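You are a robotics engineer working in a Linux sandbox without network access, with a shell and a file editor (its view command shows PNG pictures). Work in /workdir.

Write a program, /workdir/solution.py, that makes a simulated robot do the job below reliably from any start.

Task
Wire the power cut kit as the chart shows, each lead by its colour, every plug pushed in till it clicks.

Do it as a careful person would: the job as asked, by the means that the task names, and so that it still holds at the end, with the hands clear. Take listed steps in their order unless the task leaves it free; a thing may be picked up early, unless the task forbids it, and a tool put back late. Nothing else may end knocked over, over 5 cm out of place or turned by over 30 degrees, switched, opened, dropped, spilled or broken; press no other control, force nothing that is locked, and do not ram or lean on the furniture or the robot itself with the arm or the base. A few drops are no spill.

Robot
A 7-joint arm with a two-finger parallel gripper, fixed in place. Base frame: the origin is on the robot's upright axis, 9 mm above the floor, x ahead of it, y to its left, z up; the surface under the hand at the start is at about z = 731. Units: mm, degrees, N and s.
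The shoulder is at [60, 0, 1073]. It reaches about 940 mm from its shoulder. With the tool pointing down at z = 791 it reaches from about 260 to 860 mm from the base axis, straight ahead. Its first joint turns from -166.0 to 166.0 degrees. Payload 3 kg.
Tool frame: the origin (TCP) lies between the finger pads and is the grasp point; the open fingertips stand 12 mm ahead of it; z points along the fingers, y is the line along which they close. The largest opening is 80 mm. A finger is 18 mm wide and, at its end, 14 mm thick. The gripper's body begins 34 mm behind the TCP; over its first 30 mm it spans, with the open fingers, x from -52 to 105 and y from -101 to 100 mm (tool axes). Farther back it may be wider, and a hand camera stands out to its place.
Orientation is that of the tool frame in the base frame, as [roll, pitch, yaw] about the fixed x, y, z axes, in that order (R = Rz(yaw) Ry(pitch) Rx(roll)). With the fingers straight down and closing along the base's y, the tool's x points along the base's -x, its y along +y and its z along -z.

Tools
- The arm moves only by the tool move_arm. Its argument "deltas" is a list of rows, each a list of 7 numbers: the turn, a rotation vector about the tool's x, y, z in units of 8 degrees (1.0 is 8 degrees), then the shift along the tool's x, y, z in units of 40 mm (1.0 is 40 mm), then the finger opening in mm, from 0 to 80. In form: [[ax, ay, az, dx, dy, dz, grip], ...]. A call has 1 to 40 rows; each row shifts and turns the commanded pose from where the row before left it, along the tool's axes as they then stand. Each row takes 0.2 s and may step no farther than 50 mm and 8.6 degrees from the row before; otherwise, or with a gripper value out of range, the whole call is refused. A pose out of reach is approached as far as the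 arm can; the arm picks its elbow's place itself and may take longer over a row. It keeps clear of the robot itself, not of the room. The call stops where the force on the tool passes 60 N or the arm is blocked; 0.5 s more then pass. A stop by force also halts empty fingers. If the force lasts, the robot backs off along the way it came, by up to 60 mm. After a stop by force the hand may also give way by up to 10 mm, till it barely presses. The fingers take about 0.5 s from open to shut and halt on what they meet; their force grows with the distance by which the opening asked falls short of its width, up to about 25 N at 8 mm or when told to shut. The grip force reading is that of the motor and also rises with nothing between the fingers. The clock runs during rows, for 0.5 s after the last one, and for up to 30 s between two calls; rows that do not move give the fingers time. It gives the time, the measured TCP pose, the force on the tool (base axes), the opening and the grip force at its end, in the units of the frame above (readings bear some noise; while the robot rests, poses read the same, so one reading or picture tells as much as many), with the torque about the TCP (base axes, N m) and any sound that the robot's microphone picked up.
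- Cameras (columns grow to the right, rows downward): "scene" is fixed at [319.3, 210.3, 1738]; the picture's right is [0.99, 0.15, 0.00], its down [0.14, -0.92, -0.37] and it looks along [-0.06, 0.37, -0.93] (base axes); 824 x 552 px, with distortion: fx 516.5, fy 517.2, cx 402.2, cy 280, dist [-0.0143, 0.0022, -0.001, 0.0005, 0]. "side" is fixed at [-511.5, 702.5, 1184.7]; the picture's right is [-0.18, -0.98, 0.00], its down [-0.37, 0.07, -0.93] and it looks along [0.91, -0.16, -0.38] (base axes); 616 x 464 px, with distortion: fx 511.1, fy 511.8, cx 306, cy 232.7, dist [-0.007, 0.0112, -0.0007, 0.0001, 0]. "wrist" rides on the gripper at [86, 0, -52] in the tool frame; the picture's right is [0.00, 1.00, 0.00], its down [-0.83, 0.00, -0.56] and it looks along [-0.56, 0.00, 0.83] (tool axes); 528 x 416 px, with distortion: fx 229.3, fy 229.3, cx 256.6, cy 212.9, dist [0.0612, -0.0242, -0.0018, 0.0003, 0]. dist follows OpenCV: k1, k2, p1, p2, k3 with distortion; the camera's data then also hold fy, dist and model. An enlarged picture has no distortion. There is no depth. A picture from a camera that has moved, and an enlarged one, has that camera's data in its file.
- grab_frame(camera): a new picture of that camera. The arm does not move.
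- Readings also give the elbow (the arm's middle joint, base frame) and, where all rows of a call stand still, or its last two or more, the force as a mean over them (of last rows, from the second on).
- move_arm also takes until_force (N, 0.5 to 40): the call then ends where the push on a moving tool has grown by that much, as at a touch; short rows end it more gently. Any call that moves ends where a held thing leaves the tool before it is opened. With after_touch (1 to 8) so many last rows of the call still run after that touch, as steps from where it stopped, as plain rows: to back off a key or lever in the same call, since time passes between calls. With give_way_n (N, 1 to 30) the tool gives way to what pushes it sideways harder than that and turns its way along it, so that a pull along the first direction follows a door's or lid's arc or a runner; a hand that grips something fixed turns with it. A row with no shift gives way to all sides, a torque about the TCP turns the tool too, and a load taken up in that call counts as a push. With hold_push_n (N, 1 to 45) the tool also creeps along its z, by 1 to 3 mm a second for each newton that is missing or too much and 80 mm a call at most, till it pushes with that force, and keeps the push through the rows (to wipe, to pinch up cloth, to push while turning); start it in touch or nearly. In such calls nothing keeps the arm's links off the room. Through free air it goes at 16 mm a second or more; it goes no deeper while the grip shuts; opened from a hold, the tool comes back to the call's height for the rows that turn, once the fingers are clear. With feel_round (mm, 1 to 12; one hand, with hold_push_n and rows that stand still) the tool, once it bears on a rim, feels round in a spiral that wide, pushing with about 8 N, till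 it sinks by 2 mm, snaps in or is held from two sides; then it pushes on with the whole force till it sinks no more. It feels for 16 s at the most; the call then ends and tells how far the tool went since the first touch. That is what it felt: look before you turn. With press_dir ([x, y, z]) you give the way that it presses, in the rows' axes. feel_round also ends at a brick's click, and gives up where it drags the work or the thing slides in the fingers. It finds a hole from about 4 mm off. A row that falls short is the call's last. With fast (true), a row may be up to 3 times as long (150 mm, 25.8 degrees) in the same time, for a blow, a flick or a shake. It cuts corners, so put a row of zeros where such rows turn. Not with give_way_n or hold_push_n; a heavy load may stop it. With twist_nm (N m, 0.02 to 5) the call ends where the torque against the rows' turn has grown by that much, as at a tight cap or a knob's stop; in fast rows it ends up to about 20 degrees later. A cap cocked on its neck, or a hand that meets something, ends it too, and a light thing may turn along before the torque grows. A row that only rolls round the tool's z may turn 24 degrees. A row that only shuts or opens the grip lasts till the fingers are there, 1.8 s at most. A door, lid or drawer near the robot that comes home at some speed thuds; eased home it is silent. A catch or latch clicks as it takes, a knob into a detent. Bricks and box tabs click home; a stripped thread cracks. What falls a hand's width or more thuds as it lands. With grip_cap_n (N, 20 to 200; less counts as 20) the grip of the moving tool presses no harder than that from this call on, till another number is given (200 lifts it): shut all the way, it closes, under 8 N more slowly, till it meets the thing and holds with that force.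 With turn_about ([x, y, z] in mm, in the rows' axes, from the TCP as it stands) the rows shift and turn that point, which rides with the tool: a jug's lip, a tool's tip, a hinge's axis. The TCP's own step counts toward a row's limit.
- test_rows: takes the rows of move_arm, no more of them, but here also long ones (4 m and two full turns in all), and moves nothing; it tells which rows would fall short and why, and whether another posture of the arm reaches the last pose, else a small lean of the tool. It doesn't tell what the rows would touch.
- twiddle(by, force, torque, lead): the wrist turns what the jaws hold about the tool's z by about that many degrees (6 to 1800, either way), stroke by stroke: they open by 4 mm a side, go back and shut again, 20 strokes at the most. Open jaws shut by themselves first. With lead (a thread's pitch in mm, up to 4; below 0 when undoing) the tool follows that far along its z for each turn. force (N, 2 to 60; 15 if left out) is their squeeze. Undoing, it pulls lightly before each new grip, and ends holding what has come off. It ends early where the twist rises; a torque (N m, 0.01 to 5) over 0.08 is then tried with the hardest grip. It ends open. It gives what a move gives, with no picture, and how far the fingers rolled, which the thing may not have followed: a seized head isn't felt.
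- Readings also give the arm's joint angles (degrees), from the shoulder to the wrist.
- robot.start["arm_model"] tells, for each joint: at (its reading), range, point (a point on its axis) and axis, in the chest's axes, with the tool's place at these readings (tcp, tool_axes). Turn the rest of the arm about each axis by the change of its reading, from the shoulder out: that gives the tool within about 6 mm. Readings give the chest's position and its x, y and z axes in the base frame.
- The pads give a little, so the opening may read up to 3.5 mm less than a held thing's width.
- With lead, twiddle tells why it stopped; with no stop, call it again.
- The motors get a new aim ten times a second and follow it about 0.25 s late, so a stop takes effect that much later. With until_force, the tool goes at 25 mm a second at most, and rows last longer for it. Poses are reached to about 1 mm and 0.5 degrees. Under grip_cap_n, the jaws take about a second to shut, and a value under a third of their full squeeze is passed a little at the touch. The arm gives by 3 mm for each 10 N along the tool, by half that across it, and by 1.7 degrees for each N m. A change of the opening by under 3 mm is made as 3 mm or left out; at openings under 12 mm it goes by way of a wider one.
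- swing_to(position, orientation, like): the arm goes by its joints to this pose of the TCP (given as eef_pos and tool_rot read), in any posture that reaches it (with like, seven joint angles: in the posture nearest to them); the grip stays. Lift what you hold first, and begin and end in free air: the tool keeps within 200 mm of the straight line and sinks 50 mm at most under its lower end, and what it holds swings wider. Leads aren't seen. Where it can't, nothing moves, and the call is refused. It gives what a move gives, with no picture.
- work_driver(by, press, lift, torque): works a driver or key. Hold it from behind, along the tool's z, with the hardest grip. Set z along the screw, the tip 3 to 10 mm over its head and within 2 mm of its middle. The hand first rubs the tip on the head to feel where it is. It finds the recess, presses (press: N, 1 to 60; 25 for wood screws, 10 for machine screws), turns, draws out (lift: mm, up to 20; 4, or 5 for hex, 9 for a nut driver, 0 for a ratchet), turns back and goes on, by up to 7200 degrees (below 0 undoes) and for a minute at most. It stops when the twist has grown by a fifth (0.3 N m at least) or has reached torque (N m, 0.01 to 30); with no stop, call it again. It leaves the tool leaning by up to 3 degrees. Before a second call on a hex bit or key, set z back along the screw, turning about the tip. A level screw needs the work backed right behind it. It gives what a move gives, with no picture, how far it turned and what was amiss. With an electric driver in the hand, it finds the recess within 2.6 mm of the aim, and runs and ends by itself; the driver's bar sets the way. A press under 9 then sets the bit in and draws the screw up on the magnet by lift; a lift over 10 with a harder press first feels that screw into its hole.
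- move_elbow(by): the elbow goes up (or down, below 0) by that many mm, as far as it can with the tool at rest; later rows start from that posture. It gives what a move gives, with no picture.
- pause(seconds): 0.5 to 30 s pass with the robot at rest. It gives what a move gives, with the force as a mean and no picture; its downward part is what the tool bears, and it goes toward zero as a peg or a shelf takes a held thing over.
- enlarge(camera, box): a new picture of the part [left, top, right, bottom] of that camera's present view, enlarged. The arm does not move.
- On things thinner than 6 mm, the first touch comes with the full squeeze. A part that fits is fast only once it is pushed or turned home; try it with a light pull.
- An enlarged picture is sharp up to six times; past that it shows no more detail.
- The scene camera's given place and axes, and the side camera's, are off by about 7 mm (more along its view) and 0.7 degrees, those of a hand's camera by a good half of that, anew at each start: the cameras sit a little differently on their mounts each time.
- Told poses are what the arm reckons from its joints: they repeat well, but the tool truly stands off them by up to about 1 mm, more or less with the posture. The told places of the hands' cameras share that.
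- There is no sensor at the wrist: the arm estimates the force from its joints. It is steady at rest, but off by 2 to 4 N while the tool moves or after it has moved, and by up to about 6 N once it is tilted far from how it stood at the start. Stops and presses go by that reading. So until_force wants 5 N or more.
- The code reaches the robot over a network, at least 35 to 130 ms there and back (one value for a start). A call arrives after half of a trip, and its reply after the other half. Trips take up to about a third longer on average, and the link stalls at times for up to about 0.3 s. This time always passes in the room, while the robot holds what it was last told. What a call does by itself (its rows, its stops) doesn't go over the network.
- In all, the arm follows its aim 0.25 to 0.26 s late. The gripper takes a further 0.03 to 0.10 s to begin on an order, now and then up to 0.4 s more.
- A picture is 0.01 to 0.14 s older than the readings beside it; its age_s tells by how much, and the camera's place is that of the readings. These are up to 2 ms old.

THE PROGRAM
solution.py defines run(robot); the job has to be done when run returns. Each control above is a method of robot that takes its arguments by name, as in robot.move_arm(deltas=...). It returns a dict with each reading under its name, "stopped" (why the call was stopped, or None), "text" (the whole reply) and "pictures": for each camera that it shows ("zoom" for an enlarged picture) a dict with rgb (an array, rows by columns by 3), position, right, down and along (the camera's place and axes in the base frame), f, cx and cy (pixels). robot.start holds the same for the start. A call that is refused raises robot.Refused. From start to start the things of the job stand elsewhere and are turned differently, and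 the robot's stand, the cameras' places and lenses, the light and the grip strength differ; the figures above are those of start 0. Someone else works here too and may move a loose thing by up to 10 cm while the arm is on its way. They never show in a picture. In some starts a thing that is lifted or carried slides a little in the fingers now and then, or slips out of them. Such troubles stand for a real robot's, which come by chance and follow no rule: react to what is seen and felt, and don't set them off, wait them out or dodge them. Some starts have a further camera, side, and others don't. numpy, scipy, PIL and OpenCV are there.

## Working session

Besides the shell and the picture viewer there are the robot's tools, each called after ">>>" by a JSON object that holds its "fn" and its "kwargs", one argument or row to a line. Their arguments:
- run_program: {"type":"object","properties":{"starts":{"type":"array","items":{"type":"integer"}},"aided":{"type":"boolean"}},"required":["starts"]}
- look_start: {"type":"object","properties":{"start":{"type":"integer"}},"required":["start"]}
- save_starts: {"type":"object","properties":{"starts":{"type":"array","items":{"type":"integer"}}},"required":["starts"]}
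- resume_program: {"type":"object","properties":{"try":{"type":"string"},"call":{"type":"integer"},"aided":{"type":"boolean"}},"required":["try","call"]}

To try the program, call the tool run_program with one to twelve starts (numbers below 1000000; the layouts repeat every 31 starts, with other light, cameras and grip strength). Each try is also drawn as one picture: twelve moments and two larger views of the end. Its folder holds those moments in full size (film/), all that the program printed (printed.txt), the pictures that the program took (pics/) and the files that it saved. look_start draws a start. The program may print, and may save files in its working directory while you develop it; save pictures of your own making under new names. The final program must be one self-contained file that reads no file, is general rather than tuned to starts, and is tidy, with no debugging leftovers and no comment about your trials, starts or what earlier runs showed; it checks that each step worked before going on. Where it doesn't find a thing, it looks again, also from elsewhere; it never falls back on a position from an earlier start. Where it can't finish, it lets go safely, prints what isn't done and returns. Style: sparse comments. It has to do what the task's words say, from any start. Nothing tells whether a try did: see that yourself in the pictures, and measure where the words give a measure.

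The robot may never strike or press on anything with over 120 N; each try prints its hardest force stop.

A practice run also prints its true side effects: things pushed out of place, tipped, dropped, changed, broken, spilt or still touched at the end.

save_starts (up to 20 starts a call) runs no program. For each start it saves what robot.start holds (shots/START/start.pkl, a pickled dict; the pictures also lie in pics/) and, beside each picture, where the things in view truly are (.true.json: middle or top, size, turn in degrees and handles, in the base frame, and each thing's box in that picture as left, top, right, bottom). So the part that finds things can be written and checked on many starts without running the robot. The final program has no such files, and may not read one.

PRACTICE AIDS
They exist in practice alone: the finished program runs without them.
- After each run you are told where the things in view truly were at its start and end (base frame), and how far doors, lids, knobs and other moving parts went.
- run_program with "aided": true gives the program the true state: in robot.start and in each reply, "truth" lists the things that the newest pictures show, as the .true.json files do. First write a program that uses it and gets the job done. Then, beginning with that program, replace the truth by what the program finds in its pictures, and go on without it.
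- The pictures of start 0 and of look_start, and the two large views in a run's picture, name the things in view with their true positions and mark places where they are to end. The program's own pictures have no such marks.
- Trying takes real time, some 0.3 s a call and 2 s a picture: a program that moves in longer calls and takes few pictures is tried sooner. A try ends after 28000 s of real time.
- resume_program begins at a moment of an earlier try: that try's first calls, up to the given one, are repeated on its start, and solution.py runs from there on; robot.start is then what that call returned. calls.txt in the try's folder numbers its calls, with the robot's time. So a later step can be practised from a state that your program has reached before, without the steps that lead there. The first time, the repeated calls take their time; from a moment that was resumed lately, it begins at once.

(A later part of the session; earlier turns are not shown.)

View /workdir/runs/054_start563/film.png

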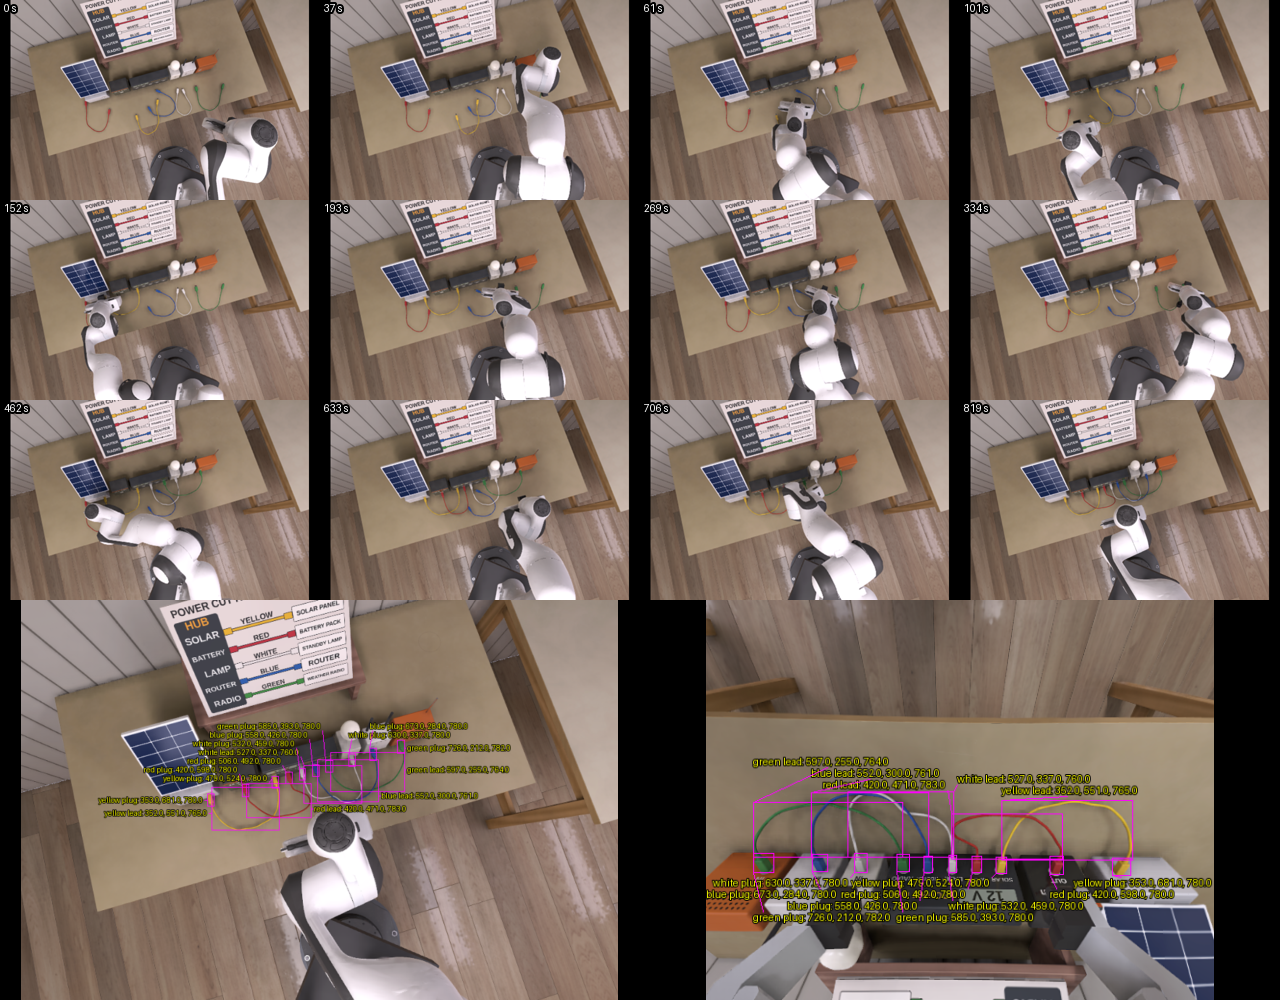

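>>> {"fn": "run_program", "kwargs": {
  "starts": [574,575,576,577,578,579,580]
}}

```text
start 574: the program ran to its end; ended at 786 s after 506 calls; force stops 0; side effects: none; picture: runs/055_start574/film.png
truly, at the start (base frame, mm): yellow lead middle [135.0, 562.0, 747.0]; yellow plug middle [77.0, 659.0, 749.0], turned -13.0 degrees; yellow plug middle [262.0, 622.0, 748.0], turned -46.0 degrees; red lead middle [59.0, 651.0, 745.0]; red plug middle [159.0, 730.0, 748.0], turned -73.0 degrees; red plug middle [135.0, 613.0, 748.0], turned -65.0 degrees; white lead middle [333.0, 458.0, 749.0]; white plug middle [370.0, 561.0, 748.0], turned -57.0 degrees; white plug middle [432.0, 473.0, 749.0], turned -40.0 degrees; blue lead middle [310.0, 436.0, 748.0]; blue plug middle [239.0, 537.0, 748.0], turned 6.0 degrees; blue plug middle [415.0, 509.0, 748.0], turned -33.0 degrees; green lead middle [482.0, 332.0, 745.0]; green plug middle [446.0, 444.0, 748.0], turned -1.0 degrees; green plug middle [557.0, 400.0, 749.0], turned -11.0 degrees
truly, at the end (base frame, mm): yellow lead middle [171.0, 663.0, 768.0]; yellow plug middle [140.0, 792.0, 780.0], turned -37.0 degrees; yellow plug middle [301.0, 658.0, 780.0], turned -40.0 degrees; red lead middle [222.0, 609.0, 762.0]; red plug middle [224.0, 721.0, 780.0], turned -38.0 degrees; red plug middle [332.0, 634.0, 780.0], turned -39.0 degrees; white lead middle [377.0, 491.0, 767.0]; white plug middle [362.0, 610.0, 780.0], turned -38.0 degrees; white plug middle [486.0, 512.0, 780.0], turned -38.0 degrees; blue lead middle [415.0, 462.0, 763.0]; blue plug middle [393.0, 586.0, 780.0], turned -38.0 degrees; blue plug middle [539.0, 469.0, 780.0], turned -39.0 degrees; green lead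 middle [472.0, 431.0, 766.0]; green plug middle [423.0, 561.0, 780.0], turned -38.0 degrees; green plug middle [609.0, 410.0, 781.0], turned -39.0 degrees
All ten plugs have clicked home.

start 575: the program ran to its end; ended at 827 s after 541 calls; force stops 0; side effects: none; picture: runs/055_start575/film.png
truly, at the start (base frame, mm): yellow lead middle [262.0, 457.0, 738.0]; yellow plug middle [360.0, 558.0, 741.0], turned -59.0 degrees; yellow plug middle [332.0, 414.0, 741.0], turned -60.0 degrees; red lead middle [155.0, 564.0, 738.0]; red plug middle [185.0, 702.0, 741.0], turned -38.0 degrees; red plug middle [268.0, 523.0, 741.0], turned -60.0 degrees; white lead middle [511.0, 138.0, 737.0]; white plug middle [512.0, 274.0, 741.0], turned -16.0 degrees; white plug middle [609.0, 153.0, 742.0], turned -32.0 degrees; blue lead middle [402.0, 394.0, 738.0]; blue plug middle [397.0, 522.0, 741.0], turned -52.0 degrees; blue plug middle [536.0, 377.0, 741.0], turned -55.0 degrees; green lead middle [530.0, 150.0, 738.0]; green plug middle [565.0, 256.0, 741.0], turned -52.0 degrees; green plug middle [641.0, 158.0, 741.0], turned -52.0 degrees; wiring chart middle [745.0, 651.0, 989.0], turned -46.0 degrees
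truly, at the end (base frame, mm): yellow lead middle [342.0, 521.0, 759.0]; yellow plug middle [331.0, 651.0, 774.0], turned -46.0 degrees; yellow plug middle [470.0, 503.0, 774.0], turned -46.0 degrees; red lead middle [385.0, 462.0, 756.0]; red plug middle [404.0, 573.0, 774.0], turned -46.0 degrees; red plug middle [499.0, 473.0, 774.0], turned -46.0 degrees; white lead middle [525.0, 322.0, 751.0]; white plug middle [527.0, 443.0, 774.0], turned -44.0 degrees; white plug middle [635.0, 330.0, 774.0], turned -46.0 degrees; blue lead middle [558.0, 287.0, 761.0]; blue plug middle [555.0, 414.0, 774.0], turned -46.0 degrees; blue plug middle [682.0, 281.0, 774.0], turned -46.0 degrees; green lead middle [609.0, 248.0, 763.0]; green plug middle [584.0, 384.0, 774.0], turned -45.0 degrees; green plug middle [742.0, 213.0, 775.0], turned -48.0 degrees
the fingers met something
All ten plugs have clicked home.

start 576: the program ran to its end; ended at 805 s after 535 calls; force stops 0; side effects: none; picture: runs/055_start576/film.png
truly, at the start (base frame, mm): yellow lead middle [196.0, 593.0, 744.0]; yellow plug middle [223.0, 711.0, 747.0], turned -34.0 degrees; yellow plug middle [308.0, 590.0, 747.0], turned -56.0 degrees; red lead middle [185.0, 537.0, 744.0]; red plug middle [118.0, 644.0, 747.0], turned 14.0 degrees; red plug middle [264.0, 611.0, 748.0], turned -1.0 degrees; white lead middle [439.0, 402.0, 745.0]; white plug middle [541.0, 468.0, 747.0], turned -92.0 degrees; white plug middle [513.0, 305.0, 747.0], turned -107.0 degrees; blue lead middle [324.0, 482.0, 744.0]; blue plug middle [331.0, 553.0, 747.0], turned -76.0 degrees; blue plug middle [435.0, 539.0, 747.0], turned -49.0 degrees; green lead middle [502.0, 291.0, 744.0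]; green plug middle [536.0, 412.0, 747.0], turned -49.0 degrees; green plug middle [609.0, 273.0, 748.0], turned -32.0 degrees
truly, at the end (base frame, mm): yellow lead middle [252.0, 650.0, 765.0]; yellow plug middle [228.0, 780.0, 778.0], turned -42.0 degrees; yellow plug middle [381.0, 638.0, 779.0], turned -43.0 degrees; red lead middle [295.0, 596.0, 759.0]; red plug middle [307.0, 705.0, 778.0], turned -42.0 degrees; red plug middle [410.0, 611.0, 779.0], turned -42.0 degrees; white lead middle [469.0, 461.0, 765.0]; white plug middle [439.0, 585.0, 778.0], turned -123.0 degrees; white plug middle [557.0, 480.0, 779.0], turned -41.0 degrees; blue lead middle [479.0, 439.0, 760.0]; blue plug middle [468.0, 559.0, 779.0], turned -42.0 degrees; blue plug middle [607.0, 434.0, 778.0], turned -43.0 degrees; green lead middle [528.0, 407.0, 770.0]; green plug middle [497.0, 532.0, 778.0], turned -42.0 degrees; green plug middle [668.0, 369.0, 783.0], turned -44.0 degrees
All ten plugs have clicked home.

start 577: the program ran to its end; ended at 1347 s after 894 calls; force stops 0; side effects: none; picture: runs/055_start577/film.png
truly, at the start (base frame, mm): yellow lead middle [334.0, 359.0, 750.0]; yellow plug middle [355.0, 432.0, 752.0], turned -62.0 degrees; yellow plug middle [460.0, 380.0, 752.0], turned -73.0 degrees; red lead middle [169.0, 655.0, 748.0]; red plug middle [198.0, 788.0, 751.0], turned -43.0 degrees; red plug middle [290.0, 603.0, 751.0], turned -79.0 degrees; white lead middle [507.0, 226.0, 748.0]; white plug middle [514.0, 308.0, 751.0], turned -48.0 degrees; white plug middle [556.0, 309.0, 751.0], turned 12.0 degrees; blue lead middle [328.0, 374.0, 749.0]; blue plug middle [398.0, 464.0, 751.0], turned -67.0 degrees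; blue plug middle [433.0, 347.0, 752.0], turned -70.0 degrees; green lead middle [641.0, 98.0, 748.0]; green plug middle [603.0, 201.0, 751.0], turned 0.0 degrees; green plug middle [700.0, 181.0, 752.0], turned -2.0 degrees; wiring chart middle [715.0, 662.0, 1019.0], turned -51.0 degrees
truly, at the end (base frame, mm): yellow lead middle [309.0, 572.0, 773.0]; yellow plug middle [304.0, 700.0, 783.0], turned -51.0 degrees; yellow plug middle [432.0, 537.0, 783.0], turned -37.0 degrees; red lead middle [344.0, 504.0, 764.0]; red plug middle [370.0, 614.0, 783.0], turned -51.0 degrees; red plug middle [457.0, 506.0, 783.0], turned -51.0 degrees; white lead middle [461.0, 361.0, 764.0]; white plug middle [481.0, 475.0, 783.0], turned -51.0 degrees; white plug middle [580.0, 353.0, 783.0], turned -51.0 degrees; blue lead middle [495.0, 324.0, 771.0]; blue plug middle [506.0, 444.0, 784.0], turned -51.0 degrees; blue plug middle [623.0, 299.0, 783.0], turned -51.0 degrees; green lead middle [541.0, 277.0, 771.0]; green plug middle [531.0, 413.0, 783.0], turned -50.0 degrees; green plug middle [671.0, 226.0, 788.0], turned -56.0 degrees
the yellow plug has moved
All ten plugs have clicked home.

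start 578: the program ran to its end; ended at 830 s after 540 calls; force stops 0; side effects: none; picture: runs/055_start578/film.png
truly, at the start (base frame, mm): yellow lead middle [526.0, 245.0, 749.0]; yellow plug middle [605.0, 338.0, 750.0], turned -65.0 degrees; yellow plug middle [625.0, 189.0, 750.0], turned -100.0 degrees; red lead middle [425.0, 567.0, 746.0]; red plug middle [551.0, 597.0, 750.0], turned -95.0 degrees; red plug middle [463.0, 464.0, 750.0], turned -120.0 degrees; white lead middle [513.0, 55.0, 750.0]; white plug middle [593.0, 141.0, 751.0], turned -66.0 degrees; white plug middle [608.0, 36.0, 750.0], turned -69.0 degrees; blue lead middle [566.0, 152.0, 747.0]; blue plug middle [654.0, 220.0, 750.0], turned -86.0 degrees; blue plug middle [663.0, 96.0, 750.0], turned -86.0 degrees; green lead middle [504.0, 11.0, 747.0]; green plug middle [594.0, 54.0, 750.0], turned -92.0 degrees; green plug middle [600.0, -17.0, 751.0], turned -86.0 degrees
truly, at the end (base frame, mm): yellow lead middle [591.0, 388.0, 763.0]; yellow plug middle [657.0, 505.0, 782.0], turned -83.0 degrees; yellow plug middle [678.0, 297.0, 782.0], turned -84.0 degrees; red lead middle [586.0, 319.0, 763.0]; red plug middle [667.0, 396.0, 782.0], turned -83.0 degrees; red plug middle [682.0, 258.0, 782.0], turned -84.0 degrees; white lead middle [610.0, 130.0, 763.0]; white plug middle [687.0, 219.0, 782.0], turned -83.0 degrees; white plug middle [706.0, 63.0, 782.0], turned -83.0 degrees; blue lead middle [620.0, 84.0, 768.0]; blue plug middle [691.0, 180.0, 782.0], turned -83.0 degrees; blue plug middle [713.0, -5.0, 782.0], turned -84.0 degrees; green lead middle [635.0, 16.0, 773.0]; green plug middle [696.0, 141.0, 782.0], turned -83.0 degrees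; green plug middle [719.0, -96.0, 784.0], turned -85.0 degrees
All ten plugs have clicked home.

start 579: the program ran to its end; ended at 777 s after 514 calls; force stops 0; side effects: none; picture: runs/055_start579/film.png
truly, at the start (base frame, mm): yellow lead middle [325.0, 501.0, 744.0]; yellow plug middle [407.0, 600.0, 746.0], turned -76.0 degrees; yellow plug middle [400.0, 473.0, 747.0], turned -36.0 degrees; red lead middle [265.0, 601.0, 743.0]; red plug middle [222.0, 697.0, 746.0], turned -7.0 degrees; red plug middle [333.0, 689.0, 746.0], turned -18.0 degrees; white lead middle [473.0, 172.0, 743.0]; white plug middle [500.0, 247.0, 746.0], turned -97.0 degrees; white plug middle [611.0, 133.0, 746.0], turned -92.0 degrees; blue lead middle [397.0, 390.0, 743.0]; blue plug middle [466.0, 484.0, 746.0], turned -58.0 degrees; blue plug middle [507.0, 343.0, 746.0], turned -86.0 degrees; green lead middle [504.0, 168.0, 744.0]; green plug middle [604.0, 256.0, 746.0], turned -63.0 degrees; green plug middle [580.0, 83.0, 746.0], turned -99.0 degrees
truly, at the end (base frame, mm): yellow lead middle [372.0, 546.0, 759.0]; yellow plug middle [385.0, 677.0, 778.0], turned -58.0 degrees; yellow plug middle [493.0, 500.0, 778.0], turned -58.0 degrees; red lead middle [403.0, 477.0, 759.0]; red plug middle [442.0, 584.0, 779.0], turned -58.0 degrees; red plug middle [514.0, 467.0, 778.0], turned -59.0 degrees; white lead middle [511.0, 313.0, 761.0]; white plug middle [535.0, 432.0, 778.0], turned -58.0 degrees; white plug middle [619.0, 299.0, 778.0], turned -58.0 degrees; blue lead middle [533.0, 277.0, 763.0]; blue plug middle [557.0, 398.0, 779.0], turned -58.0 degrees; blue plug middle [655.0, 241.0, 778.0], turned -58.0 degrees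; green lead middle [578.0, 225.0, 761.0]; green plug middle [578.0, 364.0, 778.0], turned -58.0 degrees; green plug middle [699.0, 163.0, 781.0], turned -59.0 degrees
All ten plugs have clicked home.

start 580: the program ran to its end; ended at 831 s after 544 calls; force stops 0; side effects: none; picture: runs/055_start580/film.png
truly, at the start (base frame, mm): yellow lead middle [392.0, 401.0, 738.0]; yellow plug middle [400.0, 507.0, 740.0], turned -63.0 degrees; yellow plug middle [526.0, 395.0, 740.0], turned -69.0 degrees; red lead middle [355.0, 662.0, 737.0]; red plug middle [389.0, 785.0, 740.0], turned -61.0 degrees; red plug middle [470.0, 626.0, 740.0], turned -49.0 degrees; white lead middle [524.0, 258.0, 738.0]; white plug middle [607.0, 344.0, 740.0], turned -70.0 degrees; white plug middle [618.0, 224.0, 740.0], turned -71.0 degrees; blue lead middle [504.0, 351.0, 737.0]; blue plug middle [567.0, 418.0, 740.0], turned -101.0 degrees; blue plug middle [617.0, 323.0, 740.0], turned -70.0 degrees; green lead middle [609.0, 55.0, 737.0]; green plug middle [601.0, 162.0, 740.0], turned -23.0 degrees; green plug middle [695.0, 118.0, 741.0], turned -23.0 degrees
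truly, at the end (base frame, mm): yellow lead middle [461.0, 516.0, 755.0]; yellow plug middle [468.0, 651.0, 771.0], turned -56.0 degrees; yellow plug middle [581.0, 473.0, 771.0], turned -56.0 degrees; red lead middle [489.0, 452.0, 753.0]; red plug middle [526.0, 557.0, 771.0], turned -57.0 degrees; red plug middle [603.0, 441.0, 771.0], turned -56.0 degrees; white lead middle [594.0, 298.0, 753.0]; white plug middle [624.0, 409.0, 771.0], turned -56.0 degrees; white plug middle [712.0, 278.0, 771.0], turned -56.0 degrees; blue lead middle [629.0, 250.0, 756.0]; blue plug middle [646.0, 376.0, 771.0], turned -56.0 degrees; blue plug middle [749.0, 220.0, 771.0], turned -56.0 degrees; green lead middle [668.0, 204.0, 763.0]; green plug middle [667.0, 344.0, 771.0], turned -56.0 degrees; green plug middle [792.0, 143.0, 776.0], turned -57.0 degrees
All ten plugs have clicked home.
```

View /workdir/runs/055_start577/film.png

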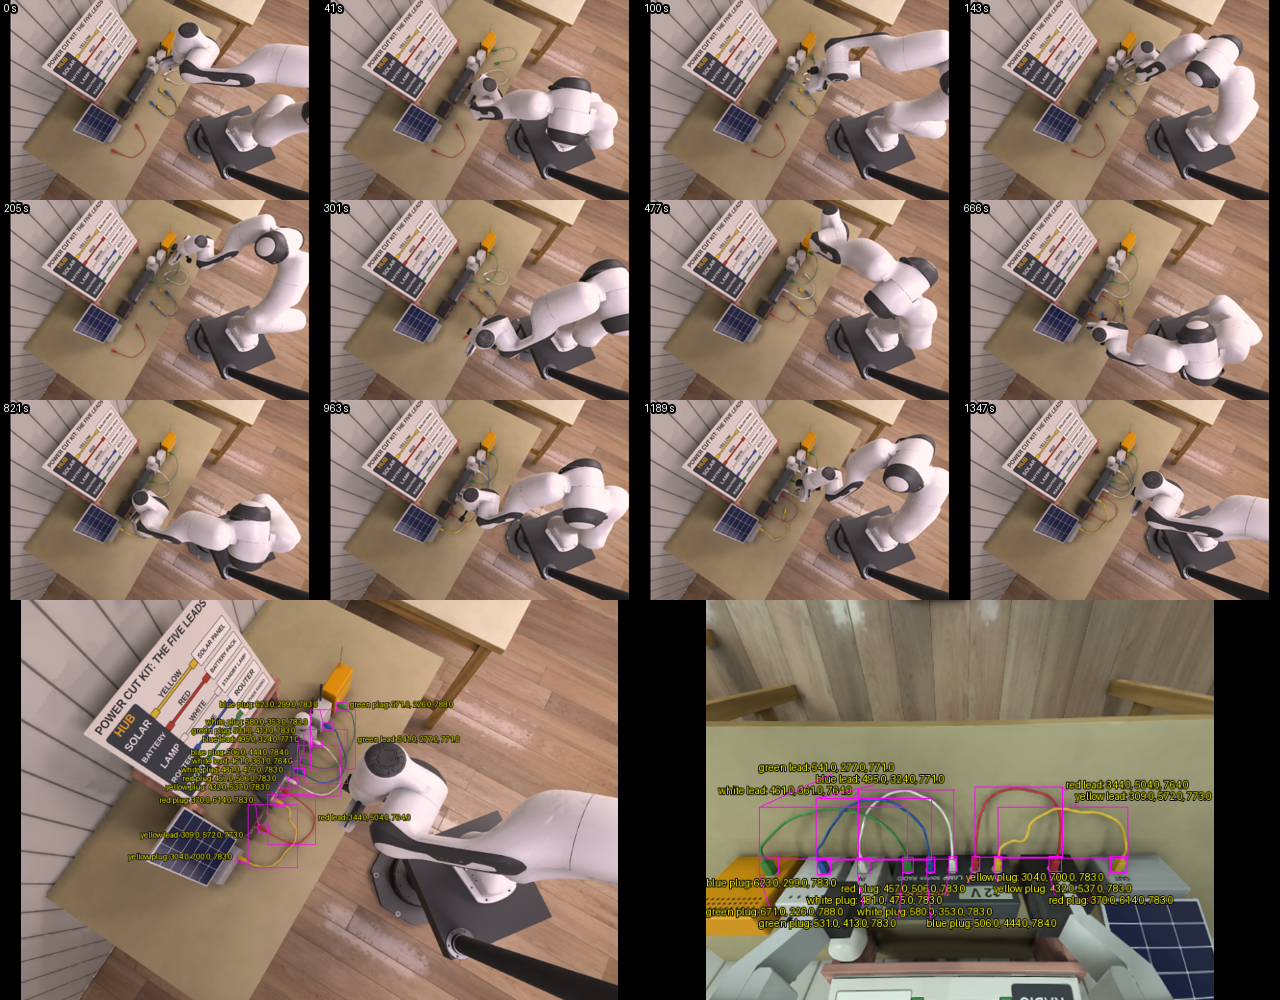

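```bash
cd /workdir && cmp solution.py v/final053.py && echo same; ls runs/055_start577; grep -n '#' solution.py; grep -n 'print(' solution.py; grep -il "thud" runs/05[345]_*/*.txt; sed -n 1230,1393p solution.py
```

```text
same
calls.txt
film
film.png
pics
printed.txt
solution.py
23:# Each lead's left and right socket.
52:# Where to try for a socket: toward the lead's other end, and upward.
54:# Pitch and yaw by which a plug that sticks halfway is rocked.
317:# ---------------------------------------------------------------- finding the sockets
548:# ---------------------------------------------------------------- finding the leads
550:# Hue, the hue's leeway and the least saturation.
822:# ---------------------------------------------------------------- choosing what to do
998:            # A plug slides out from under other cords only if it is drawn low and straight.
1087:# ---------------------------------------------------------------- the job
1275:            # A hand that gets past the seat without a click has slid along the plug.
283:            print("the arm could not change its posture")
1244:            print(trouble)
1323:                print(trouble)
1336:            print(trouble)
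1391:        print(trouble)
1393:    print("Not plugged in: " + ", ".join(left) if left else "All ten plugs have clicked home.")
        for place, yaw, tilt in stops:
            free = free and self.travel([*place[:2], height], yaw, tilt, until_force=SNAG)
        if arm.opening < max(0.4 * width, 0.5):
            raise Slip("the lead slipped out of the fingers")
        if not free:
            raise Trouble("the lead caught on something")

    def lay_down(self, grip, rest):
        """Lays the lead down there, or else back where it was taken."""
        try:
            if rest is None:
                raise Trouble("there is no other place for the lead")
            self.carry(rest[3], rest[:3])
        except Trouble as trouble:
            print(trouble)
            rest = grip.place, grip.yaw, grip.tilt
            self.carry(self.arm.aim[0][2], rest)
        self.arm.shift((rest[0][2] + 1 - self.arm.aim[0][2]) * Z, until_force=GUARD)

    def let_go(self):
        """Opens and rises slowly, so that a cord that clings to a finger is felt and eased off."""
        arm = self.arm
        if arm.grip == 0:
            arm.set_grip(max(arm.opening + 8, 14))
        for _ in range(4):
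            free = arm.shift(np.minimum(-22 * arm.aim[1][:, 2], [np.inf, 0, np.inf]), until_force=GUARD)
            arm.set_grip(arm.grip + 14)
            if free:
                break
            arm.shift(12 * unit(arm.force), until_force=GUARD)
        for tug in range(GUARD, 2 * SNAG, 2):
            if arm.shift((CLEAR - arm.aim[0][2]) * (Z - 0.15 * Y), until_force=tug) or arm.fell_short:
                break

    def push_home(self, socket, seat, axes, force):
        """Feels for the socket and pushes, rocking a plug that sticks halfway; True once it clicks."""
        arm, clicks = self.arm, self.arm.clicks
        arm.settle(seat - 14 * Y, axes)
        arm.shift(13 * Y, step=1.0, until_force=TOUCH)
        touched = arm.aim[0][1]
        if arm.clicks == clicks:
            arm.shift((seat[1] + 17 - touched) * Y, step=1.0, until_force=force)
        place, lean = arm.pose[0], PUSH / STIFFNESS
        gave_way = place[1] > np.clip(touched + 2, seat[1] - 8, seat[1] - 4)
        for pitch, yaw in ROCKING if gave_way else ():
            # A hand that gets past the seat without a click has slid along the plug.
            if arm.clicks > clicks or arm.pose[0][1] > seat[1] + 2:
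                break
            spin = turn(X, pitch) @ turn(Z, yaw)
            if not arm.move((socket + spin @ (place - socket) + lean * Y, spin @ axes), step=2, swing=2):
                break
            lean = min(lean + (HARDEST_PUSH + arm.force[1]) / STIFFNESS / 2, seat[1] + 19 - place[1])
        arm.ease()
        if arm.clicks > clicks:
            return True
        arm.move((place * [1, 0, 1] + (seat[1] - 15) * Y, axes), step=5)
        if gave_way:
            raise Trouble("the plug has jammed, or slid in the fingers")
        return False

    def socket_for(self, name, colour):
        """The socket that takes the held plug, going by its width; a round plug may stay on its edge at need."""
        wide, may_be_wide = self.arm.opening > WIDE_PLUG, self.attempts[name, "plug in"] > 1
        if colour == "green":
            name, may_be_wide = CHART[colour][not wide], True
        if name in self.seated or self.arm.opening > (WIDEST_PLUG if may_be_wide else WIDE_PLUG):
            raise Trouble(f"the {colour} plug sits badly in the fingers")
        return name

    def plug_in(self, name, near, grip):
        arm = self.arm
        name = self.socket_for(name, grip.plug.colour)
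        seat, yaw, tilt = grip.carried(self.kit.seat(name) + SAG * Z, 0)
        self.carry(68, *[(place, yaw, tilt / 2) for place in near.detour()], (seat - 24 * Y, yaw, tilt))
        if not arm.shift(seat - 18 * Y - arm.aim[0], until_force=SNAG):
            raise Trouble(f"the way to the {name} socket is blocked")
        toward = -X if near.mate and near.mate.place[0] < seat[0] else X
        first = max(self.attempts[name, "push"] - 1, 0) % 5
        self.attempts[name, "push"] += 1
        for i, (across, rise) in enumerate(SEARCH[first:] + SEARCH[:first]):
            if arm.opening < 8:
                raise Slip("the plug slipped out of the fingers")
            aim = seat + across * toward + rise * Z
            if self.push_home(self.kit.sockets[name], aim, hand(yaw, tilt), min(PUSH + 3 * i, 40)):
                self.seated.add(name)
                return
        raise Trouble(f"the plug did not go into the {name} socket")

    def deliver(self, name, near, grip, rest):
        if rest is None:
            try:
                return self.plug_in(name, near, grip)
            except Trouble as trouble:
                print(trouble)
                rest = near.resting_place(grip)[1]
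        self.lay_down(grip, rest)

    def step(self):
        try:
            name, near, grip, rest = self.choose()
        except Trouble:
            self.survey(thorough=True)
            name, near, grip, rest = self.choose()
        try:
            self.deliver(name, near, self.take(near.plug, grip), rest)
        except (Trouble, Slip) as trouble:
            print(trouble)
        self.let_go()

    def press_again(self, name):
        """Takes a plug that is in its socket and pushes it; True if it clicks, having been loose."""
        arm, clicks = self.arm, self.arm.clicks
        seat = self.kit.seat(name) + [0, -13, 10]
        arm.grip = 25.0
        self.travel(seat + [0, -15, 45], 0, TILT)
        if arm.move((seat, arm.aim[1]), until_force=GUARD):
            arm.set_grip(0)
            arm.shift(22 * Y, step=1.0, until_force=40)
            arm.ease()
        self.let_go()
        return arm.clicks > clicks

    def check_sockets(self):
        """Makes sure that no plug has come out again: by sight, and by hand if a pop is left unexplained."""
        arm, empty = self.arm, set()
        arm.grip = 80.0
        for name in sorted(self.seated, key=SOCKETS.index):
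            socket = self.kit.sockets[name]
            self.travel((socket[0], -95, 105), 0, 20)
            if hole_centre(arm.look(socket, 2), socket) is not None:
                empty.add(name)
        self.seated -= empty
        unexplained = arm.pops - len(empty)
        for name in sorted(self.seated, key=SOCKETS.index):
            if unexplained > 0:
                unexplained -= self.press_again(name)
        arm.pops = 0

    def run(self):
        self.kit = measure_kit(self.arm)
        try:
            self.survey()
            self.touch_table()
            for _ in range(MOST_STEPS):
                self.step()
                if self.arm.pops or len(self.seated) == len(SOCKETS):
                    self.check_sockets()
                if len(self.seated) == len(SOCKETS):
                    break
                self.survey()
        finally:
            if self.arm.grip == 0:
                self.let_go()
            self.travel(PARK, 0, 0)


def run(robot):
    job = Job(robot)
    try:
        job.run()
    except (Trouble, robot.Refused) as trouble:
        print(trouble)
    left = [name for name in SOCKETS if name not in job.seated]
    print("Not plugged in: " + ", ".join(left) if left else "All ten plugs have clicked home.")
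```

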